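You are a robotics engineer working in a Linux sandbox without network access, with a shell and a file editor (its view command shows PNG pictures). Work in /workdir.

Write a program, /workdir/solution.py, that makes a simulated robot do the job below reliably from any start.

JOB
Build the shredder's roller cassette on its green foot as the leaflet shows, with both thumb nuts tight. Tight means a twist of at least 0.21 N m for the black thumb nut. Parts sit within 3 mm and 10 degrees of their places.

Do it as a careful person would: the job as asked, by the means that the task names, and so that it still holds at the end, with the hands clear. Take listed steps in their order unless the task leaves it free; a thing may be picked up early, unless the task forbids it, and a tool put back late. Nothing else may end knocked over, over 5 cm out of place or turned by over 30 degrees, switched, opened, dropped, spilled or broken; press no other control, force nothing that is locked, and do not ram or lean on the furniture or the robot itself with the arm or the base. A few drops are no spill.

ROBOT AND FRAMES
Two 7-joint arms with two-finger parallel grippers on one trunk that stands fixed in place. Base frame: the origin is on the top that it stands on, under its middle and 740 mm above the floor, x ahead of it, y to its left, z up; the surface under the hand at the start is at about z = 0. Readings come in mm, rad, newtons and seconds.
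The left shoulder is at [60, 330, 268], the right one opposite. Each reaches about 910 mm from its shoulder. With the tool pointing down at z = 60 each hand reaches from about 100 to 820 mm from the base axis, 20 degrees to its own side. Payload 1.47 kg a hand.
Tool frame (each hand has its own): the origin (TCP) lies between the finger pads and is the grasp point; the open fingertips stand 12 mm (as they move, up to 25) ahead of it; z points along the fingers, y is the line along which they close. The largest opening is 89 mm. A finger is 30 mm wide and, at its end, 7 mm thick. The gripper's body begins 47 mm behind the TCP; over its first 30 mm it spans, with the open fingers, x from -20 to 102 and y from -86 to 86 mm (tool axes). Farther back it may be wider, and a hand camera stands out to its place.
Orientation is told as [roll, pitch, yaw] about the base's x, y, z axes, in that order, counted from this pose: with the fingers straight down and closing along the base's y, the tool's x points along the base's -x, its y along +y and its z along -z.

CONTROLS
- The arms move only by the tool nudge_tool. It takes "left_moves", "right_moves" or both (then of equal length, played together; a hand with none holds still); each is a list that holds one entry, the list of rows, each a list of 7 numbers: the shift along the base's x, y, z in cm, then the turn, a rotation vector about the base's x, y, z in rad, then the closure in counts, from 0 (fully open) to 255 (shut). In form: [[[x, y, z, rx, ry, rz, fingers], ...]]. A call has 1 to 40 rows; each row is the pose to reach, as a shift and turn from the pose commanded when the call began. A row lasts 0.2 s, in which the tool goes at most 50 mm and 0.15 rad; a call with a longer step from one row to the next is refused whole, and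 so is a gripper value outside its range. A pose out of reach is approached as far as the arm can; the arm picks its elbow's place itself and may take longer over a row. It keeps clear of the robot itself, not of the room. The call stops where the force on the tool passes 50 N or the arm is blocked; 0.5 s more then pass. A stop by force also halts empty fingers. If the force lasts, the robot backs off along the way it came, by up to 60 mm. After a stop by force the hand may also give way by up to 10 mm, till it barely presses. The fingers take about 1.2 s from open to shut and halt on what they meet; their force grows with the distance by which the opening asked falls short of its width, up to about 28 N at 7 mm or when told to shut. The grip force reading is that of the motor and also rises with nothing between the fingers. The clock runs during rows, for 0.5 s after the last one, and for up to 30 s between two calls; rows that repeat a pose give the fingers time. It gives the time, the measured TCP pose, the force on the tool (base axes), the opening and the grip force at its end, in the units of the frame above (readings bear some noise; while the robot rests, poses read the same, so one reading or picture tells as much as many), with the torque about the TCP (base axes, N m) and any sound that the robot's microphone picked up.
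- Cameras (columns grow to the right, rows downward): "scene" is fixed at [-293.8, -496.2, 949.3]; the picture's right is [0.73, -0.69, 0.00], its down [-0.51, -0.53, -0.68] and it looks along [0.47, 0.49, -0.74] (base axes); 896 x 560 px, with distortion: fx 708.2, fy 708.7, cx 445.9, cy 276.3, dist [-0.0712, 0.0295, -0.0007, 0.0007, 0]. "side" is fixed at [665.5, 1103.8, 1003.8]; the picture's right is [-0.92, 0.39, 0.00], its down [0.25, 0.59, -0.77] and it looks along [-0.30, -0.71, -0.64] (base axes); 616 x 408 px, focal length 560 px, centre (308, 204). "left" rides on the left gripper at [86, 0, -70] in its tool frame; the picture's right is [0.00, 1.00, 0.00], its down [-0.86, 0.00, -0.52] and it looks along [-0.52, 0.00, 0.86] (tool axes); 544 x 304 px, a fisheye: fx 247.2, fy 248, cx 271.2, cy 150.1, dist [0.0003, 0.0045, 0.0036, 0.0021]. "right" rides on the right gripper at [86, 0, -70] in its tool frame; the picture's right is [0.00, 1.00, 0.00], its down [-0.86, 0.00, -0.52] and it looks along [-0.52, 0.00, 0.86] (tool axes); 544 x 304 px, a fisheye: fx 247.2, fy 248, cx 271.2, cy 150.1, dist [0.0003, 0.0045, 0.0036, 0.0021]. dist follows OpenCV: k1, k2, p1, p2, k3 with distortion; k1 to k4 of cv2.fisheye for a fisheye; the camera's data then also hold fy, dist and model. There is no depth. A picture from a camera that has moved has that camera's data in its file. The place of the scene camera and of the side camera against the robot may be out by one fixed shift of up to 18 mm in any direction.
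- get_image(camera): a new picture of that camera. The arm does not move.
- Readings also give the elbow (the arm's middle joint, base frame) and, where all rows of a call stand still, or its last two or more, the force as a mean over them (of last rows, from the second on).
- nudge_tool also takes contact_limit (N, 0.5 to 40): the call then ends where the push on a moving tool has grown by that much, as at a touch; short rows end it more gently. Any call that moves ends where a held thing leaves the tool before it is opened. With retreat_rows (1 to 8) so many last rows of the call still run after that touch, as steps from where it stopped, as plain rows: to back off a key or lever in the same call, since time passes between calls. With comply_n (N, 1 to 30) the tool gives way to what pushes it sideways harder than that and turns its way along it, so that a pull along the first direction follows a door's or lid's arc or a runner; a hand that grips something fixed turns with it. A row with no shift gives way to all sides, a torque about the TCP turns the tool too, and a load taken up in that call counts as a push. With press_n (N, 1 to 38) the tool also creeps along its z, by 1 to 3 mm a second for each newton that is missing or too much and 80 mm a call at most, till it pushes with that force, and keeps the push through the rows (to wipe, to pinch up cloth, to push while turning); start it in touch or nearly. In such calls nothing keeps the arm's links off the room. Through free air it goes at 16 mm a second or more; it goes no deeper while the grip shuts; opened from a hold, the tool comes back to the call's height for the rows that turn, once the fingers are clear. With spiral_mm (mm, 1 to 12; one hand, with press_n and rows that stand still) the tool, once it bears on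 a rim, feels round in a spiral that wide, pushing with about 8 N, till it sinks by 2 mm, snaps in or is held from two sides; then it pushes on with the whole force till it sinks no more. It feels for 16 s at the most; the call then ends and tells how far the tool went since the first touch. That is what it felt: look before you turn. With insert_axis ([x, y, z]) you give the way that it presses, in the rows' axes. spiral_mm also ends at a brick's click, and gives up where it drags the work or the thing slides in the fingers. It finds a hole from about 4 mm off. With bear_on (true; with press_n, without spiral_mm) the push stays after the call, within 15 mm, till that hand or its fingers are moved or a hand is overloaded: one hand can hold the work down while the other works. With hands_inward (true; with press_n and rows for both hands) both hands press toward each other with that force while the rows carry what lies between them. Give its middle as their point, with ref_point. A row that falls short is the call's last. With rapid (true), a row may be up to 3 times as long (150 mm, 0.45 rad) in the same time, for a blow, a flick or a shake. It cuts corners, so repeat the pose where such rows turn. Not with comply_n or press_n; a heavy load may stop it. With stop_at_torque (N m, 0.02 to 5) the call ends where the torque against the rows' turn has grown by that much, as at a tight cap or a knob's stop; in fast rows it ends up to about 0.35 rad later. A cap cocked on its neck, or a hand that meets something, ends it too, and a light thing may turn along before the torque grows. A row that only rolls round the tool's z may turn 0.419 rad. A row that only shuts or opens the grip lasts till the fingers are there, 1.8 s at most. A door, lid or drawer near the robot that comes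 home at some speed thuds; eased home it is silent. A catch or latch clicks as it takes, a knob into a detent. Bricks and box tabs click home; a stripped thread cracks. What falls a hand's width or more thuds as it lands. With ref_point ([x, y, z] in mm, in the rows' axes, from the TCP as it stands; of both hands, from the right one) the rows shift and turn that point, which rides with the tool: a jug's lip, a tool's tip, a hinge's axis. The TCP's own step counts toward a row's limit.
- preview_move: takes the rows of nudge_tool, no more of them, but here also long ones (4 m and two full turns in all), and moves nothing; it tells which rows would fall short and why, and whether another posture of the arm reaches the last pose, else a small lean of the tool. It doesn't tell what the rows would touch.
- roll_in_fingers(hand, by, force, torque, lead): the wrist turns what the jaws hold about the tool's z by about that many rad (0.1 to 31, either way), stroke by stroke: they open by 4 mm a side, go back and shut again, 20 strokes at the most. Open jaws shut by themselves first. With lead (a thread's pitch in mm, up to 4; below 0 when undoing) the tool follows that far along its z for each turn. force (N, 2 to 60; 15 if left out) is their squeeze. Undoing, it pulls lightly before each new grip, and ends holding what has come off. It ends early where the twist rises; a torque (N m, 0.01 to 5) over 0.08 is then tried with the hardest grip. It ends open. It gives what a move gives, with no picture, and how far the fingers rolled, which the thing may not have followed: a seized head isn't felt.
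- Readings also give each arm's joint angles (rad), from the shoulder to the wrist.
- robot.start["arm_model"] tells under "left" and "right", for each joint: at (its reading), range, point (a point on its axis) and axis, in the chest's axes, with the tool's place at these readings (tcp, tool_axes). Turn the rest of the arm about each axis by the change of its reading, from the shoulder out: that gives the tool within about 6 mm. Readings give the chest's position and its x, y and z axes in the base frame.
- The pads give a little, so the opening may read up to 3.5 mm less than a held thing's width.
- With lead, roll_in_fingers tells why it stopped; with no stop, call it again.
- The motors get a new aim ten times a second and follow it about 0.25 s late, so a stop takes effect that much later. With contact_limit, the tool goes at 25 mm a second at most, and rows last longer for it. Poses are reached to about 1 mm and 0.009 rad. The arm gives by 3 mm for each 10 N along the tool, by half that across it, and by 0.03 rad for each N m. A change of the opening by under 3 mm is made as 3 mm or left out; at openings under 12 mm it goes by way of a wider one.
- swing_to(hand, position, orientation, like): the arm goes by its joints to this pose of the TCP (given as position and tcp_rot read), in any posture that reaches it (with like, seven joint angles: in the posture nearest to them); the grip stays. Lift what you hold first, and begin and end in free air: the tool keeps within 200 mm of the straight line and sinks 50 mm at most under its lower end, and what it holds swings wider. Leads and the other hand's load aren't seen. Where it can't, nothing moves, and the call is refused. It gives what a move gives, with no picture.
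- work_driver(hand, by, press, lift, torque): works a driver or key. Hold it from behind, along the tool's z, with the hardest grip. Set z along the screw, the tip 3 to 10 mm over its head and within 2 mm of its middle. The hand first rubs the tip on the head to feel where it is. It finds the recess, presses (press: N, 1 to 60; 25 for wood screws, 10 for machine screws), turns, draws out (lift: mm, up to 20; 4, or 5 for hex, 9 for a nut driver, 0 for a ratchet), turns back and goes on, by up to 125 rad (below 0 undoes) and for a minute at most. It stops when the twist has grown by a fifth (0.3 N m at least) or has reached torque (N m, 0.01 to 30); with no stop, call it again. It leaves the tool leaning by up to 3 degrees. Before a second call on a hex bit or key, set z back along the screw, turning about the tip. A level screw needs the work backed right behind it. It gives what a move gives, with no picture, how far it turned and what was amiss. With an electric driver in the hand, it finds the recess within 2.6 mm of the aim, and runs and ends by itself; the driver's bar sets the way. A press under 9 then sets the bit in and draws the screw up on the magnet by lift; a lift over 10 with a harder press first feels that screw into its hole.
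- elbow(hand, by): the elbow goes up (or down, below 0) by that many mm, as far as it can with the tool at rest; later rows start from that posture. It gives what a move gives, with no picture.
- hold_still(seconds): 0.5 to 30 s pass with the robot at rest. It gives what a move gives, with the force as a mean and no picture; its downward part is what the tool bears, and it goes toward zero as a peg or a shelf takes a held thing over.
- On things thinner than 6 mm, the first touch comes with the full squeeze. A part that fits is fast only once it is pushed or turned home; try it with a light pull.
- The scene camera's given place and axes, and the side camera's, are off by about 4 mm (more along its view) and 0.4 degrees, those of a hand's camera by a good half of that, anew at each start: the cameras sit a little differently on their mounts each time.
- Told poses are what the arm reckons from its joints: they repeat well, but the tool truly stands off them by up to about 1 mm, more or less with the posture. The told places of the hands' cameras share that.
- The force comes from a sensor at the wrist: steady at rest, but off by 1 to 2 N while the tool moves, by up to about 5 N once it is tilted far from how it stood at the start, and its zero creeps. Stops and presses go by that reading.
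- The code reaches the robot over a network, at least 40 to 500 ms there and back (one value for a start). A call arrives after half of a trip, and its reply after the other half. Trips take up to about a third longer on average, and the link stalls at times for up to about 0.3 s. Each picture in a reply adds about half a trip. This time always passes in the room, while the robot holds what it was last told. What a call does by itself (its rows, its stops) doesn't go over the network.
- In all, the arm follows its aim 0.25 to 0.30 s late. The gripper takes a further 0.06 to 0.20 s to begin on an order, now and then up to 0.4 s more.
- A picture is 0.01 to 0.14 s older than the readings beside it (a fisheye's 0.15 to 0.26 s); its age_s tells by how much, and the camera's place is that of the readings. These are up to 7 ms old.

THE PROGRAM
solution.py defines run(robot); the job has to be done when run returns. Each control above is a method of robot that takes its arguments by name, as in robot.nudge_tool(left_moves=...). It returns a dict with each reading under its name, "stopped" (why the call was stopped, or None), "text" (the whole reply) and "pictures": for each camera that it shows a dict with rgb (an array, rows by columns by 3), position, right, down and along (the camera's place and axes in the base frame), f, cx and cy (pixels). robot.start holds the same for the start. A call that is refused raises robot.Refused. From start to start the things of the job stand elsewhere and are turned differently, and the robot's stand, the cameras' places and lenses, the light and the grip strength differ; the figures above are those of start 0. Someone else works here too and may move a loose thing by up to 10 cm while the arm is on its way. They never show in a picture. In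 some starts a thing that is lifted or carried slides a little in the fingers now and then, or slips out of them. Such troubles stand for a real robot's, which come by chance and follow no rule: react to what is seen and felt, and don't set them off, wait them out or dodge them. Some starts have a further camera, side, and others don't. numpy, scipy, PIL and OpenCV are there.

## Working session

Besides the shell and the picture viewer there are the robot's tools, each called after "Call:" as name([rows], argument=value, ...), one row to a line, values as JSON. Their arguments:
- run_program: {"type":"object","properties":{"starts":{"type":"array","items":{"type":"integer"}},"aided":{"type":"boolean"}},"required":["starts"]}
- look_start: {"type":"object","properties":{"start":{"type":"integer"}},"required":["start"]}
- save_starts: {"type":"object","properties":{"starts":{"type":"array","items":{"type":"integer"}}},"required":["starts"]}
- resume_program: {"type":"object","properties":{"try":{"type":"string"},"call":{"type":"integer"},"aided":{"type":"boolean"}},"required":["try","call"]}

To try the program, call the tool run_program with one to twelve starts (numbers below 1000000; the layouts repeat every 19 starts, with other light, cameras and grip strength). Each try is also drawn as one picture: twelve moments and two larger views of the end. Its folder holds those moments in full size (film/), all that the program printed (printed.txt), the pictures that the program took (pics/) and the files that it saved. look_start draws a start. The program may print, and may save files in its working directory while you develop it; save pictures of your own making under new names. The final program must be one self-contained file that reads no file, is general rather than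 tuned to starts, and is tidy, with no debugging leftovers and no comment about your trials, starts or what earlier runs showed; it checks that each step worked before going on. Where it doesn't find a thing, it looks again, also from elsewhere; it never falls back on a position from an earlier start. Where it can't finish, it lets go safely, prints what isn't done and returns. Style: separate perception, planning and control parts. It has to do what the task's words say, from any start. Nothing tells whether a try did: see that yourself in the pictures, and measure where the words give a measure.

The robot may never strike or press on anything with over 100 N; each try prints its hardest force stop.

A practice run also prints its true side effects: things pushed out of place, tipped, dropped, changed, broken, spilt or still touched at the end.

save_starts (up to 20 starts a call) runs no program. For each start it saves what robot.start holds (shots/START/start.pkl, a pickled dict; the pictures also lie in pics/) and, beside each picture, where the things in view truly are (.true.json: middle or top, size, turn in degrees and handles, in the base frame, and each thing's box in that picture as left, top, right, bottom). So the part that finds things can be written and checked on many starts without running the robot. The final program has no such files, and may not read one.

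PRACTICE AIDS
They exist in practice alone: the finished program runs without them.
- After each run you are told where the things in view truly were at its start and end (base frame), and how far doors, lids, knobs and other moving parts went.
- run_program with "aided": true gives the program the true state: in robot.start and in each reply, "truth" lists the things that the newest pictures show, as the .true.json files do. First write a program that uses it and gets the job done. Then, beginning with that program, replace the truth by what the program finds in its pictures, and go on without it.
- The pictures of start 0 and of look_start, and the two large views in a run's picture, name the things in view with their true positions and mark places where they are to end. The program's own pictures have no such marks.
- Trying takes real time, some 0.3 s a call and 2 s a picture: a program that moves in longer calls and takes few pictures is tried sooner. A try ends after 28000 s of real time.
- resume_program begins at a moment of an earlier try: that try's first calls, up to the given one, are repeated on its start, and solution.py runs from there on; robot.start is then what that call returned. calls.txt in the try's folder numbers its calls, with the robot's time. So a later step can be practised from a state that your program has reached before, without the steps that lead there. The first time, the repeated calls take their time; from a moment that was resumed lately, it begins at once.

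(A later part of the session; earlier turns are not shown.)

```bash
cd /workdir && cat src/4_plan.py; cat dev/v10.py dev/dbg.py dev/harness.py
```

```text
# ================================================================== PLANNING

@cache
def hand_points(opening):
    """Points on those faces of the gripper that can meet something below or beside it."""
    points = []
    for corners, half in finger_outline(opening):
        for y, z, _ in border(np.array(corners), 0, lambda side: np.arange(0, 1, 9 / np.linalg.norm(side)))[:, :3]:
            points += [(x, side * y, z) for x in (-half, 0, half) for side in (1, -1)]
    for back, front, half, behind in HAND_BLOCKS:
        face = ground_grid((0, -1), (1.01, 1.01), 0.25)[:, ::2].reshape(-1, 3)
        points += [(back + x * (front - back), y * half, -z) for x, y, _ in face for z in (behind, behind + 50)]
    return np.array(points)


class Load:
    """A part in a hand, and where it sits against that hand."""

    def __init__(self, kind, pose, place):
        self.kind, self.tilt = kind, pose.tilt
        self.ahead, self.aside = heading(pose.yaw + np.array([0, np.pi / 2])) @ (place[:2] - pose[:2])
        self.rise, self.turn = place[2] - pose.z, place[3] - pose.yaw
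        self.shape = to_tool(np.vstack(blocks_of(kind, place)), pose)

    def carry_at(self, tilt):
        """From now on the part is to be carried with the hand at another tilt."""
        points = from_tool(self.shape, Pose(0, 0, 0, 0, tilt))
        self.tilt, self.ahead, self.rise = tilt, points[:, 0].mean(), points[:, 2].min()

    def place(self, poses):
        """The part's place with the hand at one pose, or at many."""
        x, y, z, yaw, _ = np.transpose(poses)
        shift = self.ahead * heading(yaw) + self.aside * heading(yaw + np.pi / 2)
        return np.transpose([x + shift[..., 0], y + shift[..., 1], z + self.rise, yaw + self.turn, 0 * z, 0 * z])


class Room:
    """The free space as it is known now. Whatever has not been seen through counts as solid."""

    AHEAD = heading(deg(np.arange(-60, 61, 4)))
    AMPLE = 60

    def __init__(self, bench, without=None):
        self.origin = bench.grid[0, 0, :2]
        free = [cv2.morphologyEx(level, cv2.MORPH_CLOSE, disc(3)) for level in bench.clear]
        self.free = (np.dstack([cv2.distanceTransform(level, cv2.DIST_L2, 5) for level in free]) - 2) * bench.CELL
        self.tops = np.array([*bench.LEVELS[1:], TALL])
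        _, labels, stats, _ = cv2.connectedComponentsWithStats(bench.clear[0])
        top = bench.grid[labels == 1 + stats[1:, cv2.CC_STAT_AREA].argmax()][::5, :2]
        self.walls = (top @ self.AHEAD.T).max(0)
        self.bodies = STAND + bench.foot_bodies() + [
            body_of(part.kind, part.place) for part in bench.loose + bench.built if part is not without]

    def gaps(self, points):
        """How far each point is from anything that stands on or behind the bench."""
        ground, z = points[..., :2], points[..., 2]
        cells = np.clip(np.rint((ground - self.origin) / Bench.CELL), 0, np.subtract(self.free.shape[:2], 1))
        unknown = np.maximum(self.free[cells[..., 0].astype(int), cells[..., 1].astype(int)], z[..., None] - self.tops)
        gaps = np.minimum(unknown.min(-1), (self.walls - ground @ self.AHEAD.T).min(-1)).clip(max=self.AMPLE)
        low, high = ground.reshape(-1, 2).min(0), ground.reshape(-1, 2).max(0)
        for body in self.bodies:
            if apart(body, np.clip(body[:2], low, high)) < sum(body[3:6]) + self.AMPLE:
                gaps = np.minimum(gaps, np.maximum(box_distance(ground, body) - body.rounding, z - body.top))
        return gaps

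    def clearance(self, poses, shape):
        """The least gap that a shape in the tool frame leaves at these poses."""
        return self.gaps(np.array([from_tool(shape, pose) for pose in poses])).min()

    def bareness(self, kind, places):
        """How wide the bare bench is around what lies under a part at each of these places."""
        flat = places * (1, 1, 0, 1, 0, 0)
        return self.gaps(np.concatenate([outline_of(kind, flat)[:, ::3], flat[:, None, :3]], 1)).min(1)

    def fall_risk(self, load, way):
        """How badly it could end if the load slipped out: worse over other things, and from high up."""
        places = load.place(way)
        height = places[:, 2]
        return np.sum(np.exp(-self.bareness(load.kind, places).clip(0) / (6 + height / 8)) + height / 1000 + 0.03)


def keeps_apart(way, other):
    """Whether a hand on this way stays well away from the other arm, or at least comes no nearer."""
    gaps = [np.linalg.norm(from_tool(HAND_BALLS, pose)[:, None] - other.balls, axis=2).min() for pose in way]
    return min(gaps) > min(ARMS_APART, gaps[0] - 3)


# ------------------------------------------------------------------ ways

def polar(base, point):
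    x, y = np.subtract(point[:2], base)
    return np.arctan2(y, x), np.hypot(x, y)


def eased(length):
    """Shares of a way of this many full steps, with a soft start and a soft end."""
    count = int(np.ceil(length)) + 2
    speeds = np.minimum(np.minimum(np.arange(1, count + 1), np.arange(count, 0, -1)), 3)
    return (np.cumsum(speeds) / speeds.sum())[:, None]


def line(start, goal, turn_step=TURN_STEP):
    change = np.subtract(goal, start)
    length = max(np.linalg.norm(change[:3]) / STEP, np.linalg.norm(change[3:]) / turn_step)
    return start + change * eased(length) if length > 0.02 else np.array([goal])


def arc(base, start, goal, bulge=0):
    """The way from one pose to another around the arm's own base, swinging that far outward."""
    first, last = (np.array([*polar(base, pose), *pose[2:]]) for pose in (start, goal))
    change = last - first
    length = np.linalg.norm([change[0] * (max(first[1], last[1]) + max(bulge, 0)),
                             abs(change[1]) + 3 * abs(bulge), change[2]])
    shares = eased(max(length / STEP, np.linalg.norm(change[3:]) / TURN_STEP))
    steps = first + change * shares
    return np.c_[base + (steps[:, 1:2] + bulge * np.sin(np.pi * shares)) * heading(steps[:, 0]), steps[:, 2:]]


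def backed(pose, distance):
    return Pose(*from_tool(np.array([0, 0, -distance]), pose), *pose[3:])


def raised(pose, z):
    """The pose with the TCP at least that high. Close to the robot, a tilted hand also draws back."""
    rise = max(0, z - pose.z)
    close = min(apart(base, pose) for base in BASES.values()) < 260
    return backed(pose, close * min(rise, 65 / max(abs(np.sin(pose.tilt)), 0.01)))._replace(z=pose.z + rise)


def lifted(arm):
    """The pose in which the load is off what it lay on, and above the loose parts."""
    return raised(arm.pose, max(OVER_PARTS - arm.load.rise, arm.pose.z + 15))


def route(room, arm, goal):
    """The way to a pose: back along the fingers, across as low as is free, and down again."""
    start = arm.pose
    ends = [raised(pose, CARRY_Z) for pose in (start, goal)]
    for height in (CARRY_Z, 240, TALL + 45):
        first, last = (pose._replace(z=max(pose.z, height)) for pose in ends)
        across = arc(arm.base, first, last)
        if room.clearance(across, arm.shape) > 12:
            break
    legs = [(start, ends[0]), (ends[0], first), None, (last, ends[1]), (ends[1], goal)]
    return np.vstack([line(*leg) if leg else across for leg in legs if not leg or apart(*leg, 3) > 2])


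def bare_spots(room, arm, yaw_at):
    """Poses with the load just above bare bench, at the yaw given for each bearing; and how bare it is there."""
    spots = [arm.wound(Pose(*arm.base + radius * heading(bearing), OVER_PARTS - arm.load.rise, yaw_at(bearing),
                            arm.load.tilt))
             for bearing, radius in product(deg(np.arange(-100, 101, 5)), range(260, 640, 25))]
    return [(spot, bare) for spot, bare in zip(spots, room.bareness(arm.load.kind, arm.load.place(spots)))
            if bare > 10 and arm.strain(spot) < np.inf]


def hauls(room, arm, endings):
    """Ways for the load through one of the endings; first those that keep it low and over bare bench.

    An ending is a cost, a spot and the way on from that spot.
    """
    start = lifted(arm)
    endings = sorted(endings, key=lambda ending: ending[0] + apart(ending[1], start) / 150)[:30]
    options = []
    for (cost, spot, onward), bulge in product(endings, (0, -45, 45, -90, 90)):
        across = arc(arm.base, start, spot, bulge)
        if max(arm.strain(Pose(*pose)) for pose in across[::3]) < arm.strain(start) + 3:
            options.append((cost + room.fall_risk(arm.load, across), across, onward))
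    margin = min(6, room.clearance([start], arm.shape) - 1)
    low = (np.vstack([line(arm.pose, start), across, onward])
           for _, across, onward in sorted(options, key=lambda option: option[0])[:60]
           if room.clearance([*across, *onward[:-3]], arm.shape) > margin)
    goals = (Pose(*onward[-1]) for _, _, onward in endings)
    high = (route(room, arm, goal) for goal in goals if room.clearance([goal], arm.shape) > 6)
    return chain(islice(low, 8), islice(high, 8))


def ways_to_pins(room, arm, goal):
    """Ways for a load to a pose over the pins: low up to the foot, then up and across."""
    endings = []
    for spot, _ in bare_spots(room, arm, lambda bearing: goal.yaw) + [(lifted(arm), 0)]:
        if apart(spot, goal) < 240:
            above = spot._replace(z=goal.z)
            onward = np.vstack([line(spot, above), line(above, goal)])
            endings.append((room.fall_risk(arm.load, onward), spot, onward))
    return hauls(room, arm, endings)


def ways_to_bench(room, arm):
    """Ways for a load to a spot in the open, where an upright hand can take it again."""
    endings, start = [], lifted(arm)
    for turn in (0, -1.5, 1.5):
        twist = start.yaw - polar(arm.base, start)[0] + turn
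        for spot, bare in bare_spots(room, arm, partial(np.add, twist)):
            above = spot._replace(z=max(spot.z, start.z))
            cost = (room.AMPLE - bare) / 12 + arm.strain(spot._replace(tilt=0)) + arm.strain(spot) + abs(turn)
            endings.append((cost + max(0, 330 - apart(arm.base, spot)) / 40, above, line(above, spot)))
    return hauls(room, arm, endings)


# ------------------------------------------------------------------ grasps and seats

# A grasp: the hand's pose, the opening with which it comes down, and the tilt at which it has to
# put the part on the bench again; None if it holds the part squarely and can seat it.
Grasp = namedtuple("Grasp", "arm pose opening down_at cost")


def tips_above(tilt):
    """How high the middle of the fingertips stands when their lower corner is just clear."""
    return 1.5 + 15 * abs(np.sin(tilt))


def grasp_pose(kind, place, yaw, tilt=0, offset=0):
    """The pose with the part that far along the tool's x and the fingers' lower corner just clear."""
    tips = Pose(*place[:2] + offset * heading(yaw), place[2] + kind.waist + tips_above(tilt), yaw, tilt)
    return backed(tips, fingertip(kind.width))


def flat_choices(arm, part):
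    """Costs, poses and tilts for putting down, for gripping a part that lies flat."""
    kind, tilts = part.kind, (-0.22, 0.22, -0.44, 0.44, -0.58, 0.66)
    if kind.length:
        turns, ways = deg([90, 270]), list(product((0, *tilts), range(-80, 81, 10)))
    else:
        turns = deg(np.arange(0, 360, 20 if kind is GEAR else 15))
        ways = [(0, 0), (0, -8), (0, 8)] + [(tilt, -8 * np.sign(tilt)) for tilt in tilts]
    for turn, (tilt, offset) in product(turns, ways):
        pose = arm.wound(grasp_pose(kind, part.place, part.place[3] + turn, tilt, offset))
        if not tilt and (abs(offset) < 65 if kind.length else not offset):
            yield abs(offset) / 20 + abs(pose.yaw - arm.seat_yaw) / 3, pose, None
        else:
            yield abs(offset) / 20 + 4 * abs(tilt) + 6, pose, tilt


def righting_choices(arm, part):
    """The same for a part that leans, is tipped over or lies on something: tilting the hand rights it."""
    kind, turn = part.kind, turn_of(part.place)
    along = turn[:2, 1 if kind.length else 2]
    floor = blocks_of(kind, part.place)[..., 2].min()
    yaws = [yaw for yaw in polar((0, 0), along)[0] + deg(np.arange(0, 360, 15))
            if abs(along @ heading(yaw + np.pi / 2)) < 0.16]
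    slides = range(-75, 76, 25) if kind.length else [0]
    for yaw, tilt, slide, shift, depth in product(yaws, np.arange(-0.6, 0.9, 0.2), slides, range(-8, 9, 4), (6, 2)):
        middle = part.place[:3] + turn @ (0, slide, (kind.waist + kind.height) / 2)
        z = max(middle[2] - depth, floor + tips_above(tilt))
        tips = Pose(*middle[:2] + shift * heading(yaw), z, yaw, tilt)
        aside, _, ahead = to_tool(middle, tips)
        if abs(aside) < 11 and ahead < 1.5:
            pitch = wrap(np.arctan2(turn[:2, 2] @ heading(yaw), turn[2, 2]), np.pi * (1 + bool(kind.waist)))
            down_at = np.clip(tilt - pitch, *TILT_RANGE)
            off_centre = abs(aside) + 2 * ahead + abs(slide)
            cost = 12 * abs(pitch + down_at - tilt) + abs(tilt) + abs(down_at) + off_centre / 10
            yield cost, arm.wound(backed(tips, fingertip(kind.width))), down_at


def best_grasp(room, arm, part, like=None):
    """The best way for this arm to take a part without touching anything else, or None. It keeps close to like."""
    def change(pose):
        return 3 * abs(pose.yaw - like.yaw) + 10 * abs(pose.tilt - like.tilt) if like else 0

    choices = [(cost + arm.strain(pose) + change(pose), pose, down_at)
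               for cost, pose, down_at in (flat_choices if part.flat else righting_choices)(arm, part)]
    found = []
    for cost, pose, down_at in sorted(choices, key=lambda choice: choice[0]):
        if cost + 1 > min([grasp.cost for grasp in found], default=80):
            break
        for spare in (16, 9, 5):
            opening = round(part.kind.width + spare)
            clearance = room.clearance([pose, backed(pose, 70)][:1 + bool(pose.tilt)], hand_points(opening))
            if clearance > 1.5:
                found.append(Grasp(arm, pose, opening, down_at, cost + 12 / clearance + 16 / spare))
                break
    return min(found, key=lambda grasp: grasp.cost, default=None)


def pose_over(arm, seat, z):
    """The upright pose that holds the load in line with its seat, its underside at this height."""
    load, place, yaw = arm.load, seat_place(arm.foot, seat), arm.seat_yaw
    if load.kind.hexagon or load.kind.length:
        yaw += wrap(place[3] - load.turn - yaw, np.pi if load.kind.length else np.pi / 3)
    return Pose(*np.array([*place[:2], z]) - load.place(Pose(0, 0, 0, yaw, 0))[:3], yaw, 0)


def leaning_poses(arm, tips, outward, lean, opening):
    """The two poses with the fingertips at a point and the hand leaning in a direction."""
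    return [arm.wound(backed(Pose(*tips, *way), fingertip(opening)))
            for way in ((outward, lean), (outward + np.pi, -lean))]


def pressing_poses(arm, seat, place):
    """Poses that push the high end of a jammed bar level: astride its post, and leaning away from the pins."""
    outward = arm.foot[3] + np.copysign(np.pi / 2, heading(arm.foot[3]) @ place[4:])
    top = max(place[2] - 8, seat.z - 2) + seat.kind.height
    tips = [*arm.foot[:2] + (POST_Y - 10) * heading(outward), top + 8.5]
    return leaning_poses(arm, tips, outward, 0.6, ASTRIDE)


def grazing_poses(arm, part, side):
    """Poses from which the shut fingertips, going toward the foot's middle, graze a part's rim on this side."""
    outward, along = arm.foot[3] + np.pi * (side < 0), (part.place[:2] - arm.foot[:2]) / SHAFT_Y
    tips = part.place[:2] + (part.kind.width / 2 + 7) * heading(outward) + 30 * along
    return leaning_poses(arm, [*tips, part.place[2] + part.kind.height - 8], outward, 0.25, 0)


from lib import *
d=pickle.load(open(f'/workdir/runs/{sys.argv[1]}/shots.pkl','rb')); side=sys.argv[2]
for c in d['calls']:
    if float(sys.argv[3])<=c['time']<=float(sys.argv[4]):
        print(c['time'],np.array(c[side+'_position']),np.array(c[side+'_tcp_rot']),np.array(c[side+'_joint angles']),c[side+'_elbow'],np.array(c[side+'_contact_force']),c[side+'_opening'],c['stopped'])
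from lib import *
import re
loadsrc(globals(),'9')
class Run:
    def __init__(s,name):
        s.dir=f'/workdir/runs/{name}'; s.d=pickle.load(open(s.dir+'/shots.pkl','rb')); s.log=open(s.dir+'/log.txt').read().split('\n')
        class R: pass
        r=R(); r.start=s.d['start']; s.job=Job(r); s.arms={a.side:a for a in s.job.arms}
        for l in s.log:
            if l.startswith('gauge'):
                v=list(map(float,re.findall(r'-?\d+\.?\d*',l))); a=s.arms[l.split()[1]]; a.foot=np.array([v[0],v[1],0,deg(v[2]),0,0]); a.mount=np.array(v[3:9])
    def pic(s,i):
        sh=s.d['shots'][i]; a=s.arms[sh['side']]; a.link.reading=sh['reading']; return a,a.picture(sh['pic']),sh
def overlay(p,sets,centre,half=75,z=4,cols=((255,0,0),(0,255,255),(255,255,0))):
    c=np.clip(np.round(centre).astype(int),half,[544-half,304-half]); im=cv2.resize(np.clip(p.smooth,0,255).astype(np.uint8)[c[1]-half:c[1]+half,c[0]-half:c[0]+half],None,fx=z,fy=z,interpolation=cv2.INTER_CUBIC)
    for P,col in zip(sets,cols):
        for q in P-c+half: cv2.circle(im,(int(((q[0]+.5)*z-.5)*16),int(((q[1]+.5)*z-.5)*16)),18,col,-1,cv2.LINE_AA,4)
    return im
def model_px(p,kind,place): return p.project(put(visible(partial(part_edges,kind),p,place),place)[0])
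def replay(name,upto):
    """the bench as it was after picture upto-1"""
    r=Run(name); b=r.job.bench; b.note_foot(r.arms['left'].foot)
    for i in range(upto):
        a,p,sh=r.pic(i); b.note_wood(p); b.note_parts(p)
        if i==22:
            for q in b.loose: q.certain=q.sightings>1
    return r,b


# ------------------------------------------------------------------ development only
import pickle, time as _time, traceback
np.set_printoptions(precision=2, suppress=True, linewidth=200)
_LOG = []
def note(*a):
    _LOG.append(' '.join(f'{x:.2f}' if isinstance(x, (float, np.floating)) else str(x) for x in a))
    with open('log.txt', 'a') as f: f.write(_LOG[-1] + '\n')
class _Spy:
    def __init__(s, r):
        s.r = r; s.start = r.start; s.Refused = r.Refused; s.last = r.start; s.shots = []; s.n = 0; s.calls = []
    def __getattr__(s, name):
        def call(**k):
            s.n += 1
            out = getattr(s.r, name)(**k)
            if name == 'get_image':
                c = k['camera']
                s.shots.append(dict(side=c, pic=out['pictures'][c], reading={a: b for a, b in s.last.items() if a.startswith(c + '_') or a == 'time'}, truth=out.get('truth')))
                note('    pic', len(s.shots) - 1, c, 'call', s.n)
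                if out.get('truth') and c + '_position' in s.last:
                    p = np.array(s.last[c + '_position'])
                    near = sorted((t for t in out['truth'] if np.hypot(*(p[:2] - t['centre'][:2])) < 16), key=lambda t: -t['centre'][2])[:1]
                    for t in near: note('    truth', t['name'], t['centre'], t['yaw'], t['tilt'], 'tcp', p)
            elif name == 'preview_move':
                if 'would fall short' in out['text']: note('    preview', out['text'][:260].replace('\n', ' '))
            else:
                s.last = out
                s.calls.append({a: b for a, b in out.items() if a not in ('pictures', 'truth', 'text')})
                if out['stopped']: note('    stop', s.n, out['stopped'])
                for l in out['text'].split('\n'):
                    if 'sound' in l or 'heard' in l: note('    sound', s.n, l[:100])
            return out
        return call
_run = run
def run(robot):
    spy = _Spy(robot); t0 = _time.time(); c0 = _time.process_time()
    global print
    _print = print
    def print(*a): _print(*a); note('PRINT', *a)
    try: _run(spy)
    except Exception: print(traceback.format_exc()[-1200:])
    finally:
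        print('sim %.0f s, real %.0f s, cpu %.0f s, %d calls, %d pics' % (spy.last['time'], _time.time() - t0, _time.process_time() - c0, spy.n, len(spy.shots)))
        pickle.dump(dict(shots=spy.shots, start=robot.start, calls=spy.calls), open('shots.pkl', 'wb'))
```

```bash
cd /workdir && cat src/1_picture.py src/2_fit.py
```

```text
# ================================================================== PERCEPTION

class Picture:
    """A colour picture with the model of its camera, placed in the base frame."""

    def __init__(self, data):
        self.smooth = cv2.GaussianBlur(np.asarray(data["rgb"], np.float32), (0, 0), 0.6)
        self.position = np.array(data["position"], float)
        self.axes = Rotation.from_matrix([data["right"], data["down"], data["along"]]).as_matrix()
        self.focal = np.array([data["f"], data.get("fy", data["f"])])
        self.centre = np.array([data["cx"], data["cy"]])
        self.fisheye = data.get("model") == "fisheye"
        self.dist = np.array(data.get("dist", [0, 0]), float)
        self.usable = np.pad(np.ones(np.subtract(self.smooth.shape[:2], 6), np.uint8), 3)

    def remounted(self, error):
        """The same picture from a camera shifted (mm) and turned (0.01 rad) in its own axes."""
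        other = copy.copy(self)
        other.position = self.position + error[:3] @ self.axes
        other.axes = Rotation.from_rotvec(error[3:] / 100).as_matrix() @ self.axes
        return other

    def project(self, points):
        local = (points - self.position) @ self.axes.T
        side = np.hypot(local[..., 0], local[..., 1]) + 1e-9
        angle = np.arctan2(side, local[..., 2])
        if self.fisheye:
            radius = angle * np.polyval([*self.dist[::-1], 1], angle ** 2)
        else:
            radius = np.tan(np.minimum(angle, 1.0))
            radius = radius * np.polyval([self.dist[1], self.dist[0], 1], radius ** 2)
        return self.centre + self.focal * local[..., :2] * (radius / side)[..., None]

    def sample(self, layer, pixels, method=cv2.INTER_LINEAR):
        """Values of a picture-sized layer at these pixels; zero outside the picture."""
        grid = pixels.reshape(len(pixels), -1, 2).astype(np.float32)
        return cv2.remap(layer, grid, None, method).reshape(pixels.shape[:-1] + layer.shape[2:])

    def at(self, layer, points):
        return self.sample(layer, self.project(points), cv2.INTER_NEAREST)

    def covered_by(self, points):
        """Per pixel: whether it lies among these points, which stand a few mm apart."""
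        pixels = self.project(points).round().astype(int)[:, ::-1]
        layer = np.zeros_like(self.usable)
        layer[tuple(pixels[((pixels >= 0) & (pixels < layer.shape)).all(1)].T)] = 1
        return cv2.dilate(layer, disc(4))

    def hide(self, points):
        """Marks the outline of a convex body as unusable."""
        outline = cv2.convexHull(self.project(points).round().astype(np.int32))
        cv2.fillConvexPoly(self.usable, outline, 0)
        cv2.polylines(self.usable, [outline], True, 0, 3)

    def without(self, bodies):
        """The same picture with these convex bodies hidden."""
        other = copy.copy(self)
        other.usable = self.usable.copy()
        for points in bodies:
            other.hide(points)
        return other

    def hide_hand(self, pose, opening):
        """Marks the fingers and the dark corners of the lens as unusable."""
        rows, columns = np.indices(self.usable.shape)
        self.usable[np.hypot(columns - self.centre[0], rows - self.centre[1]) > 1.05 * self.focal[0]] = 0
        for corners, half in finger_outline(opening):
            for side in (1, -1):
                body = np.array([(x, side * y, z) for y, z in corners for x in (-half, half)])
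                self.hide(from_tool(body, pose))

    @cached_property
    def tones(self):
        """Per pixel: redness, blueness and brightness, as logarithms."""
        red, green, blue = np.log(self.smooth + 4).transpose(2, 0, 1)
        return np.dstack([red - green, blue - green, green])

    def wood_tone(self):
        """The tone of the bench top for this camera: the warmest wide stretch in front of the robot."""
        grid = ground_grid((100, -700), (600, 700), 10)
        tones = self.at(self.tones, grid)[self.at(self.usable, grid) > 0]
        warmth = tones[:, 0] - tones[:, 1]
        return np.median(tones[abs(warmth - np.percentile(warmth, 85)) < 0.15], axis=0)

    def sort_colours(self, wood):
        """Gives each pixel its colour, judged against the bench top's tone and its brightness near by."""
        red, blue, light = (self.tones - wood).transpose(2, 0, 1)
        wooden = (abs(red) < 0.07) & (abs(blue) < 0.11) & (light > -0.9) & (self.usable > 0)
        shade = cv2.blur(light * wooden, (71, 71)) / (cv2.blur(wooden.astype(float), (71, 71)) + 0.02)
        grey, lit = (red < -0.04) & (blue > 0.06), light - shade
        rules = [(UNSEEN, self.usable == 0),
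                 (WOOD, wooden),
                 (BRONZE, (red > 0.09) & (blue < -0.12)),
                 (BLUE, (red < -0.24) & (blue > 0.52)),
                 (GREEN, (red < -0.3) & (blue < 0.15)),
                 (BLACK, (lit < -0.9) | grey & (lit < -0.5)),
                 (BLACK | BRIGHT, grey & (lit < -0.15)),
                 (BRIGHT, grey)]
        self.colours = np.select([rule for _, rule in rules], [name for name, _ in rules], OTHER).astype(np.uint8)

    def share(self, colour, points):
        """Which share of the points that the picture shows has this colour; none if it shows few."""
        colours = self.at(self.colours, points)
        seen = colours[colours != UNSEEN]
        return np.mean(seen & colour > 0) if len(seen) > 0.4 * colours.size else 0.0

    def across(self, points, tangents):
        """The pixels of points on edges, and the picture's directions across those edges."""
        pixels = self.project(points)
        along = self.project(points + 0.1 * tangents) - pixels
        return pixels, along[..., ::-1] * (1, -1) / np.linalg.norm(along, axis=-1, keepdims=True)

    def contrast(self, points, tangents):
        """From 0 to 1: how clearly the colour changes across each of these edge points."""
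        pixels, normals = self.across(points, tangents)
        step = self.sample(self.smooth, pixels + 0.8 * normals) - self.sample(self.smooth, pixels - 0.8 * normals)
        step = np.linalg.norm(step, axis=-1) / (np.linalg.norm(self.sample(self.smooth, pixels), axis=-1) + 60)
        return step / (step + 0.12)

    def nearest_edges(self, points, tangents, reach):
        """Where the picture has an edge near each edge point: pixels, normals and whether it has one."""
        pixels, normals = self.across(points, tangents)
        steps = np.arange(-reach - 1, reach + 1.01, 0.25)
        lines = pixels[:, None] + steps[:, None] * normals[:, None]
        profile = self.sample(self.smooth, lines, cv2.INTER_CUBIC)
        slope = np.linalg.norm(profile[:, 4:] - profile[:, :-4], axis=2)
        before, here, after, steps = slope[:, :-2], slope[:, 1:-1], slope[:, 2:], steps[3:-3]
        merit = here * ((here >= before) & (here > after)) * np.exp(-0.8 * (steps / reach) ** 2)
        best = np.arange(len(pixels)), merit.argmax(1)
        bend = np.minimum(before[best] - 2 * here[best] + after[best], -1e-6)
        offsets = steps[best[1]] + np.clip(0.125 * (before[best] - after[best]) / bend, -0.25, 0.25)
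        return pixels + offsets[:, None] * normals, normals, merit[best] > 4


def disc(radius):
    return cv2.getStructuringElement(cv2.MORPH_ELLIPSE, (2 * int(radius) + 1,) * 2)


def ground_grid(low, high, cell, height=0.0):
    x, y = np.meshgrid(np.arange(low[0], high[0], cell), np.arange(low[1], high[1], cell), indexing="ij")
    return np.dstack([x, y, np.full(x.shape, height)])


# ------------------------------------------------------------------ edge models
# An edge model is an array of rows: a point, then the edge's direction there.

def rim(radius, z, y=0.0, angles=None):
    angles = np.linspace(0, 2 * np.pi, int(12 + 1.3 * radius), False) if angles is None else angles
    x, across = heading(angles).T
    return np.c_[radius * x, y + radius * across, z + 0 * x, -across, x, 0 * x]


def border(corners, z, shares):
    """Points along the sides of a polygon whose corners run anticlockwise."""
    rows = []
    for first, second in zip(corners, np.roll(corners, -1, 0)):
        side = second - first
        rows += [[*(first + share * side), z, *side / np.linalg.norm(side), 0] for share in shares(side)]
    return np.array(rows)


def rectangle(half, z):
    corners = np.array([(1, -1), (1, 1), (-1, 1), (-1, -1)]) * half
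    return border(corners, z, lambda side: np.linspace(0.07, 0.93, int(np.linalg.norm(side) / 8)))


def facing(edges, eye):
    """By how much the eye lies outside the upright face below each edge point, as a slope."""
    sight = eye - edges[:, :3]
    return (sight[:, 0] * edges[:, 4] - sight[:, 1] * edges[:, 3]) / np.linalg.norm(sight, axis=1)


def part_edges(kind, eye):
    """The edges of a part as seen from a point in the part's own frame."""
    top, radius = kind.height, kind.width / 2
    if eye[2] < 0:
        return np.vstack([rim(radius, kind.waist), rim(kind.neck / 2, 0), rim(kind.bore / 2, 0)])
    if kind.hexagon:
        corners = kind.bore / np.sqrt(3) * heading(deg(np.arange(30, 390, 60)))
        bore = border(corners, top, lambda side: (0.2, 0.35, 0.5, 0.65, 0.8))
    else:
        bore = rim(kind.bore / 2, top)
    if kind is GEAR:
        tooth = [(19.3, -0.14), (24.4, -0.03), (24.4, 0.03), (19.3, 0.14)]
        corners = [r * heading(deg(20) * n + angle) for n in range(18) for r, angle in tooth]
        flanks = border(np.array(corners), top, lambda side: [0.5])
        return np.vstack([flanks, bore])
    if kind is RING:
        outline = rim(radius - 0.85, top - 0.35)
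        return np.vstack([outline[facing(outline, eye) < 0.45], bore])
    if kind.length:
        outline = rectangle((radius, kind.length / 2), top)
        bore = np.vstack([rim(size / 2, top, side * y) for size, y in ((kind.bore, SHAFT_Y), (kind.hole, POST_Y))
                          for side in (1, -1)])
    else:
        outline = rim(radius, top)
    near = facing(outline, eye) > 0.15
    lower = outline[near] - (0, 0, top - kind.waist, 0, 0, 0)
    return np.vstack([outline[~near] if kind.colour == BLACK else outline, lower, bore])


def foot_edges(eye):
    """The edges of the bare foot, its shafts and its posts as seen from a point in its frame."""
    outline = rectangle(FOOT_HALF, FOOT_TOP)
    slope = facing(outline, eye)
    edges = [outline[(slope < -0.03) | (slope > 0.15)]]
    for y, radius, top in [(side * y, *pin) for y, *pin in PINS for side in (1, -1)]:
        away = np.array([0, y]) - eye[:2]
        distance, bearing = np.linalg.norm(away), np.arctan2(away[1], away[0])
        if distance > 35:
            edges.append(rim(radius - 0.8, top - 0.7, y, bearing + np.linspace(-0.9, 0.9, 7)))
            for side in heading(bearing + np.array([1, -1]) * (np.pi / 2 + np.arcsin(radius / distance))):
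                edges.append([[*(radius * side + (0, y)), z, 0, 0, 1] for z in np.linspace(102, 114, 6)])
    return np.vstack(edges)


def put(edges, places):
    """The points and directions of an edge model in the base frame, for one place or for many."""
    turn = np.swapaxes(turn_of(places), -1, -2)
    return edges[:, :3] @ turn + places[..., None, :3], edges[:, 3:] @ turn


def visible(model, picture, place):
    """Those edges of a model, put at this place, that the picture can show."""
    edges = model((picture.position - place[:3]) @ turn_of(place))
    return edges[picture.at(picture.usable, put(edges, place)[0]) > 0]


# ------------------------------------------------------------------ fitting edge models

def fit_edges(views, size, reaches):
    """Finds the numbers, each of about unit size, with which views() lies on the pictures' edges.

    views(numbers) lists (picture, points, directions). Also gives the share of points that agree.
    """
    numbers = np.zeros(size)
    for reach in reaches:
        found = [picture.nearest_edges(points, tangents, reach) for picture, points, tangents in views(numbers)]
        pixels, normals, clear = (np.concatenate(column) for column in zip(*found))

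        def misses(trial):
            expected = np.vstack([picture.project(points) for picture, points, _ in views(trial)])
            return ((expected - pixels) * normals).sum(1)

        miss = misses(numbers)
        slopes = np.array([misses(numbers + 0.01 * unit) - miss for unit in np.eye(size)]).T / 0.01
        step = np.zeros(size)
        for _ in range(5):
            weighted = slopes.T * clear / (1 + ((miss + slopes @ step) / max(0.4, reach / 5)) ** 2)
            step = -np.linalg.solve(weighted @ slopes + np.eye(size), weighted @ miss + numbers)
        numbers = numbers + step
    return numbers, np.mean(clear & (abs(miss + slopes @ step) < 0.8))


def fit_part(pictures, kind, guess, search, freedom):
    """The place of a part near a guess, and the share of its edges that the pictures bear out.

    search lists the changes of the place that are tried first; freedom lists the ways in which
    the best of them is then refined, each as large as the doubt along it.
    """
    def views_at(place):
        views = [(picture, visible(partial(part_edges, kind), picture, place)) for picture in pictures]
        return [view for view in views if len(view[1]) >= 12]

    trials = guess + search
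    start = trials[np.argmax(sum(picture.contrast(*put(edges, trials)).mean(1) for picture, edges in views_at(guess)))]
    views = views_at(start)
    if not views:
        return guess, 0.0
    numbers, agreement = fit_edges(lambda trial: [(picture, *put(edges, start + trial @ freedom))
                                                  for picture, edges in views], len(freedom), (2.5, 2, 1.5))
    place = start + numbers @ freedom
    return hexagon_turn(pictures[0], kind, place) if kind is RING else place, agreement


def hexagon_turn(picture, kind, place):
    """The place with the yaw at which the dark corners of a part's hexagonal bore stand."""
    angles, flats = deg(np.arange(0, 360, 4)), kind.bore / 2
    rims = np.array([put(rim(flats * size, kind.height, angles=angles), place)[0] for size in (1, 1.05, 1.1, 1.15)])
    light = picture.sample(picture.tones[..., 2], picture.project(rims)).mean(0)
    return place + YAW * np.angle(light @ np.exp(6j * angles)) / 6


def lattice(*axes):
    """All sums of steps along several ways; each axis is a way and its list of steps."""
    sums = np.zeros((1, 6))
    for way, steps in axes:
        sums = (sums[:, None] + np.outer(steps, way)).reshape(-1, 6)
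    return sums


def calibrate(pictures, foot):
    """The foot's place and the error of a hand camera's mount, from views at several yaws."""
    mount, freedom = np.zeros(6), np.array([10 * X, 10 * Y, 0.1 * YAW])
    for reaches in ((8, 6, 5, 4), (3, 2, 2, 1.5)):
        models = [visible(foot_edges, picture.remounted(mount), foot) for picture in pictures]

        def views(trial):
            return [(picture.remounted(mount + trial[3:] * MOUNT_DOUBT), *put(edges, foot + trial[:3] @ freedom))
                    for picture, edges in zip(pictures, models)]

        numbers, agreement = fit_edges(views, 9, reaches)
        foot, mount = foot + numbers[:3] @ freedom, mount + numbers[3:] * MOUNT_DOUBT
    return foot, mount, agreement
```

```bash
cd /workdir && cat src/3_find.py
```

```text
# ------------------------------------------------------------------ finding things

@dataclass(eq=False)
class Part:
    """A part that was seen: from how far at the nearest, how often, and whether it is certain how it lies."""
    kind: Kind
    place: np.ndarray
    distance: float = 0.0
    sightings: int = 1
    certain: bool = False

    @property
    def flat(self):
        """Whether it lies on the bench the right way up."""
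        return not self.place[[2, 4, 5]].any()


def outline_of(kind, place, margin=0.0, z=0.0):
    """Points around a thing at this place, that far outside it and that high above its underside."""
    radius = kind.width / 2 + margin
    return put(rectangle((radius, kind.length / 2 + margin), z) if kind.length else rim(radius, z), place)[0]


def face_of(kind, place):
    """Points on the top face of a thing at this place."""
    return outline_of(kind, place, -min(8, (kind.width - kind.bore) / 4), kind.height)


def top_view(picture, height, cell):
    """The picture's colours on a level plane, as far as the camera looks down steeply enough."""
    grid = ground_grid(picture.position[:2] - 480, picture.position[:2] + 480, cell, height)
    steep = np.linalg.norm(grid[..., :2] - picture.position[:2], axis=-1) < 1.45 * picture.position[2]
    return picture.at(picture.colours, grid) * steep, grid[..., :2]


def patches_of(colours, colour, cell):
    """Where a top view has this colour, with bores and other small gaps filled."""
    patches = cv2.morphologyEx(np.minimum(colours & colour, 1), cv2.MORPH_CLOSE, disc(1))
    _, gaps, stats, _ = cv2.connectedComponentsWithStats(1 - patches, connectivity=4)
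    return patches | (stats[:, cv2.CC_STAT_AREA] * cell ** 2 < 600)[gaps]


def round_patches(picture, kinds):
    """The kinds and rough places of round patches that have a part's colour and size."""
    colours, grid = top_view(picture, 9, 2)
    for kind in kinds:
        depth = cv2.distanceTransform(patches_of(colours, kind.colour, 2), cv2.DIST_L2, 5) * 4 / kind.width
        cores = (depth > 0.7) & (depth < 1.45) & (depth > cv2.dilate(depth, disc(kind.width / 4)) - 0.1)
        _, _, stats, middles = cv2.connectedComponentsWithStats(cores.astype(np.uint8))
        for (_, _, *size, _), middle in zip(stats[1:], middles[1:]):
            if max(size) < 0.35 * kind.width:
                yield kind, np.array([*grid[0, 0] + 2 * middle[::-1], 0, 0, 0, 0])


def bar_patches(picture, kinds):
    """The kinds and rough places of bars that fill a patch of their colour and stand out from it."""
    colours, grid = top_view(picture, 9, 4)
    around = ground_grid((-112, -112), (113, 113), 4)[..., :2]
    for kind in kinds:
        patches = patches_of(colours, kind.colour, 4)
        _, _, stats, _ = cv2.connectedComponentsWithStats(patches)
        for left, top, columns, rows, area in stats[1:]:
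            if not 0.6 < 16 * area / (kind.width * kind.length) < 4:
                continue
            crop, trials = np.s_[top:top + rows, left:left + columns], []
            for yaw in deg(np.arange(0, 180, 4)):
                beyond = box_distance(around, (0, 0, yaw, kind.width / 2, kind.length / 2))
                inside, band = beyond == 0, (beyond > 2) & (beyond < 14)
                merit = cv2.filter2D(patches[crop].astype(np.float32), -1, inside / inside.sum() - band / band.sum(),
                                     borderType=cv2.BORDER_CONSTANT)
                trials.append((merit.max(), *grid[crop].reshape(-1, 2)[merit.argmax()], 0, yaw, 0, 0))
            if max(trials)[0] > 0.5:
                yield kind, np.array(max(trials)[1:])


def fit_flat(picture, kind, guess):
    steps = np.arange(-6, 6.1, 1.5)
    turns = deg(np.arange(-30, 30, 4)) if kind.hexagon else deg([-3, 0, 3]) if kind.length else [0]
    return fit_part([picture], kind, guess, lattice((X, steps), (Y, steps), (YAW, turns)),
                    np.array([5 * X, 5 * Y, 0.1 * YAW]))


def fit_on_bench(picture, kind, guess):
    """The place of a part that lies flat near a guess, or None, and how well it shows."""
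    place, agreement = fit_flat(picture, kind, guess)
    if (agreement < 0.55 or picture.share(kind.colour, face_of(kind, place)) < 0.6
            or picture.share(WOOD, outline_of(kind, place, 12, kind.height / 2)) < 0.45):
        return None, 0.0
    return place, agreement


def find_parts(picture):
    """The parts that lie flat on the bench in this picture."""
    parts = []
    for kind, guess in [*round_patches(picture, DISCS), *bar_patches(picture, BARS)]:
        place, agreement = fit_on_bench(picture, kind, guess)
        if place is not None and np.mean(picture.at(picture.usable, outline_of(kind, place, 3))) > 0.88:
            parts.append((agreement, Part(kind, place, np.linalg.norm(place[:3] - picture.position))))
    return [part for agreement, part in parts
            if not any(more > agreement and apart(other.place, part.place) < 15 for more, other in parts)]


def find_foot(picture):
    """The rough place of the bare foot, with its label toward the robot, or None."""
    for _, guess in bar_patches(picture, [FOOT]):
        steps = np.arange(-12, 12.1, 2)
        trials = guess + lattice((X, steps), (Y, steps), (YAW, deg(np.arange(-6, 6.1, 2))))
        edges = visible(foot_edges, picture, guess)
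        if len(edges) < 50:
            continue
        contrast = picture.contrast(*put(edges, trials)).mean(1)
        place = trials[contrast.argmax()]
        if contrast.max() > 0.4 and picture.share(WOOD, outline_of(FOOT, place, 20, 9)) > 0.5:
            place[3] = wrap(place[3] + np.pi * (heading(place[3]) @ place[:2] < 0))
            return place
    return None


def fit_in_hand(picture, kind, guess, yaw):
    """The place of a held part, or None. The part may have slid or tipped between the pads.

    One picture tells little about the distance, so the plainest account of it is preferred.
    """
    forward, sideways = heading(yaw) @ [X, Y], heading(yaw + np.pi / 2) @ [X, Y]
    pitch = heading(yaw + np.pi / 2) @ [LEAN_X, LEAN_Y]
    across, along = (forward + Z) / 2, (forward - Z) / 2
    slack = [(sideways, (-1.2, 0, 1.2)), (YAW, deg([-4, 0, 4]) if kind.hexagon else [0])]
    accounts = [(0, [(across, (-1.2, 0, 1.2))]),
                (0.08, [(Z, np.arange(-11, 9))]),
                (0.08, [(forward, np.arange(-14, 15))]),
                (0.16, [(Z, np.arange(-10, 9)), (forward, np.arange(-10, 11, 2))]),
                (0.16, [(Z, np.arange(-8, 9)), (pitch, deg(np.arange(-15, 16, 3)))])]
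    fits = []
    for doubt, moves in accounts:
        place, agreement = fit_part([picture], kind, guess, lattice(*slack, *moves),
                                    np.array([2 * across, 0.25 * along, sideways, 0.05 * YAW, 0.01 * pitch]))
        fits.append((agreement - doubt, place))
    merit, place = max(fits, key=lambda fit: fit[0])
    note("  in hand", np.array([fit[0] for fit in fits]), (place - guess) @ np.array([forward, sideways, Z, YAW * 57.3, pitch * 57.3]).T)  #D
    return place if merit > 0.35 else None


def pins_of(foot, z):
    """Points around each shaft and each post from this height up."""
    return [put(np.vstack([rim(6.5, z, y), rim(5, POST_TOP, y)]), foot)[0]
            for y in (SHAFT_Y, -SHAFT_Y, POST_Y, -POST_Y)]


def fit_on_pins(pictures, foot, seat):
    """The place of a part that sits in a seat or hangs above it, and how well it shows. A bar may hang askew.

    It takes more than one picture to tell how the part stands in its play.
    """
    kind, home = seat.kind, seat_place(foot, seat)
    pictures = [picture.without(pins_of(foot, seat.z + kind.height)) for picture in pictures]
    askew, play = heading(foot[3]) @ [LEAN_X, LEAN_Y], 1.2 if len(pictures) > 1 else 0.3
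    slack = [(askew, deg(range(-4, 5, 2)))] if kind.length else [(X, (0, -play, play)), (Y, (0, -play, play))]
    place, agreement = fit_part(pictures, kind, home, lattice((Z, np.arange(-5, POST_TOP + 2 - seat.z, 0.5)), *slack),
                                np.array([play * X, play * Y, 3 * Z, 0.03 * YAW, 0.01 * askew]))
    share = np.mean([picture.share(kind.colour, face_of(kind, place)) for picture in pictures])
    note("  on pins", len(pictures), agreement, share, place[:3] - home[:3], np.degrees(place @ askew))  #D
    return place, agreement * (share > 0.6)


@cache
def stand_points():
    """Points all over the sides of the robot's stand."""
    ground = ground_grid((-240, -410), (140, 411), 4)
    return np.vstack([ground[abs(box_distance(ground[..., :2], body) - body.rounding) < 3] + (0, 0, z)
                      for body in STAND for z in np.arange(0, min(body.top, SHOULDER_Z), 4)])


def stray_spots(views, kind, grid, least):
    """The middles of the lumps, in a grid of points 4 mm apart, that get so many votes as a stray part."""
    votes = np.array([picture.at(evidence, grid) for picture, evidence in views])
    lumps, count = ndimage.label((votes.sum(0) >= least) & (votes.min(0) > -1))
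    spots = []
    for lump in (lumps == index for index in range(1, count + 1)):
        if 16 * len(np.unique(grid[lump][:, :2], axis=0)) > 6 * kind.width:
            weights = 4 ** votes.sum(0)[lump]
            spots.append((weights.sum(), np.average(grid[lump], 0, weights)))
    return [middle for _, middle in sorted(spots, key=lambda spot: -spot[0])]


def likeness(views, kind, place):
    """How well the outline of a part at this place covers the evidence; it should not float or sink."""
    blocks, areas = blocks_of(kind, place), []
    for picture, evidence in views:
        drawn = np.zeros(evidence.shape, np.uint8)
        for corners in picture.project(blocks):
            cv2.fillConvexPoly(drawn, cv2.convexHull((16 * corners).astype(np.int32)), 1, shift=4)
        areas.append(evidence[drawn > 0].sum() * (apart(place, picture.position, 3) / picture.focal[0]) ** 2)
    lowest, full = blocks[..., 2].min(), kind.width * (kind.length or 0.8 * kind.width)
    return np.mean(areas) / full + 0.05 * min(lowest, 0) - 0.004 * min(lowest, 12)


def fit_stray(views, kind, spot):
    """The place of a part that may lie any way up near a spot, or None."""
    def place_at(numbers):
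        place = numbers * (1, 1, 1, 0.04, 0.04, 0.04)
        return place - np.r_[turn_of(place)[:, 2] * (kind.waist + kind.height) / 2, 0, 0, 0]

    def climb(numbers, steps):
        best = likeness(views, kind, place_at(numbers))
        for step, way in product(steps, [X, Y, Z, LEAN_X, LEAN_Y, YAW][:5 + bool(kind.length)]):
            for change in (step * way, -step * way):
                while (merit := likeness(views, kind, place_at(numbers + change))) > best:
                    best, numbers = merit, numbers + change
        return best, numbers

    if kind.length:
        turns = [(yaw, 0, 0) for yaw in deg(np.arange(0, 180, 15))]
    else:
        turns = [(0, 0, 0), (0, np.pi, 0)] + [(0, *lean * heading(bearing))
                                             for lean in (0.5, np.pi / 2) for bearing in deg(np.arange(0, 360, 45))]
    rough = sorted((climb(np.r_[spot, np.divide(turn, 0.04)], (4, 2)) for turn in turns), key=lambda fit: -fit[0])
    fine = sorted((climb(numbers, (4, 2, 2, 1, 1, 0.5)) for _, numbers in rough[:5]), key=lambda fit: -fit[0])
    note("  stray", kind.name, spot, " ".join(f"{m:.2f}/{place_at(n)[2]:.0f}/{np.degrees(np.arccos(turn_of(place_at(n))[2, 2].clip(-1, 1))):.0f}" for m, n in fine))  #D
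    return place_at(fine[0][1]) if fine[0][0] > 0.35 else None


def level_if_seen_so(pictures, kind, place):
    """The place level on the bench near this one, either way up, if the edges in all views agree; else this one."""
    upright = np.r_[blocks_of(kind, place)[0].mean(0)[:2], 0, place[3], 0, 0]
    accounts = [(0.7, place)]
    for guess in [upright, upright + kind.height * Z + np.pi * LEAN_X][:1 + bool(kind.waist)]:
        places, agreements = zip(*(fit_flat(picture, kind, guess) for picture in pictures))
        spread = np.mean([apart(seen, np.median(places, axis=0)) for seen in places])
        accounts.append((np.mean(agreements) - 0.08 * spread, places[np.argmax(agreements)]))
    note("  level?", np.array([account[0] for account in accounts]))  #D
    return max(accounts, key=lambda account: account[0])[1]


class Bench:
    """What the pictures have told of the bench: its bare stretches, the foot and the parts."""

    CELL = 4
    LEVELS = (0, 50, 90, 140)

    def __init__(self):
        self.grid = ground_grid((-300, -1100), (1100, 1100), self.CELL)
        self.clear = np.zeros((len(self.LEVELS), *self.grid.shape[:2]), np.uint8)
        self.foot = None
        self.loose = []
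        self.built = []

    def note_wood(self, picture, doubt=0):
        """Marks the cells, at each level, through which the picture sees the bench top."""
        wood = cv2.morphologyEx((picture.colours == WOOD).astype(np.uint8), cv2.MORPH_OPEN, disc(3))
        for index, level in enumerate(self.LEVELS):
            if level < picture.position[2] - 60:
                self.clear[index:] |= cv2.erode(picture.at(wood, self.grid + (0, 0, level)), disc(doubt / self.CELL))

    def note_parts(self, picture):
        """Forgets the parts in whose place the picture shows wood, and enters those that it shows."""
        self.loose = [part for part in self.loose if apart(part.place, picture.position) > 1.2 * picture.position[2]
                      or picture.share(WOOD, face_of(part.kind, part.place) - (0, 0, 4)) < 0.8]
        for part in find_parts(picture):
            if self.is_taken(part.place):
                continue
            twins = [old for old in self.loose if apart(old.place, part.place) < 0.7 * part.kind.width]
            if not all(old.flat for old in twins):
                continue
            same = [old for old in twins if old.kind is part.kind and apart(old.place, part.place) < 14]
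            nearest = min([part] + same, key=lambda seen: seen.distance - 30 * (seen is part))
            nearest.sightings = 1 + sum(old.sightings for old in same)
            nearest.certain = any(old.certain for old in same)
            if same or not any(old.distance < part.distance - 100 for old in twins):
                self.loose = [old for old in self.loose if old not in twins] + [nearest]
                if nearest.sightings > 1:
                    self.note_low(nearest.kind, nearest.place, 14)

    def note_low(self, kind, place, margin):
        """What hides the wood here is a known thing and not a tall one."""
        body = body_of(kind, place)
        self.clear |= box_distance(self.grid[..., :2], body) < body.rounding + margin

    def note_foot(self, place):
        self.foot = place
        self.loose = [part for part in self.loose if not self.is_taken(part.place)]
        self.note_low(FOOT, place, 36)

    def is_taken(self, places):
        """Whether the robot or the foot stands there, so that no loose part can lie flat."""
        return np.any([box_distance(places[..., :2], body) < body.rounding + 8
                       for body in STAND + self.foot_bodies()[:2]], axis=0)

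    def foot_bodies(self):
        if self.foot is None:
            return []
        x, y, _, yaw = self.foot[:4]
        return [body_of(FOOT, self.foot), Body(x, y, yaw, 15, 122, 0, 8)] + [
            Body(*self.foot[:2] + side * along * heading(yaw + np.pi / 2), 0, 0, 0, 8, top)
            for along, _, top in PINS for side in (1, -1)]

    def evidence(self, picture, kind):
        """The picture, and per pixel: 1 for a part of this kind that isn't known yet, down to -1 for bare wood.

        Only the open bench counts: the leaflet and the robot's stand have the parts' colours too.
        """
        known = [part for part in self.loose if part.certain or part.kind is not kind and part.sightings > 1]
        alike = [block for part in known + self.built + [Part(FOOT, self.foot)]
                 if part.kind.colour | kind.colour in (kind.colour, BLACK | BRIGHT)
                 for block in blocks_of(part.kind, part.place)]
        alike += pins_of(self.foot, max([FOOT_TOP] + [part.place[2] for part in self.built]))
        open_bench = picture.covered_by(self.grid[self.clear[0] > 0]) > picture.covered_by(stand_points())
        colours = picture.colours * picture.without(alike).usable * open_bench
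        rules = [colours & kind.colour > 0, colours == WOOD, np.isin(colours, (BRIGHT, BLUE, GREEN, BRONZE))]
        return picture, np.select(rules, [1, -1, -0.4]).astype(np.float32)

    def suspects(self, pictures, kind):
        """Spots where these pictures show a kind's colour on what was bare bench."""
        grid = self.grid + (0, 0, 10)
        grid[(self.clear[0] == 0) | self.is_taken(grid), 2] = 2000
        return stray_spots([self.evidence(picture, kind) for picture in pictures], kind, grid, 0.5) if pictures else []

    def note_stray(self, pictures, kind, spot):
        """Enters the part that close views of a spot show there, however it lies; tells whether they do."""
        views = [self.evidence(picture, kind) for picture in pictures]
        grid = np.stack([ground_grid(spot[:2] - 110, spot[:2] + 110, 4, z) for z in range(2, 135, 4)])
        for middle in stray_spots(views, kind, grid, 1.5)[:2]:
            place = fit_stray(views, kind, middle)
            if place is not None and (blocks_of(kind, place)[..., 2].min() < 25 or apart(place, self.foot) < 150):
                part = Part(kind, level_if_seen_so(pictures, kind, place), 250, 2, certain=True)
                self.loose = [old for old in self.loose if old.certain or apart(old.place, middle) > 25] + [part]
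                self.note_low(kind, part.place, 14)
                return True
        return False

    def doubt(self, kind, spot):
        """It is no longer certain how a part at this spot lies, or that it is there."""
        for part in self.parts(kind):
            part.certain = apart(part.place, spot) > 20

    def parts(self, kind, certain=True):
        return [part for part in self.loose if part.kind is kind and part.certain == certain]
```

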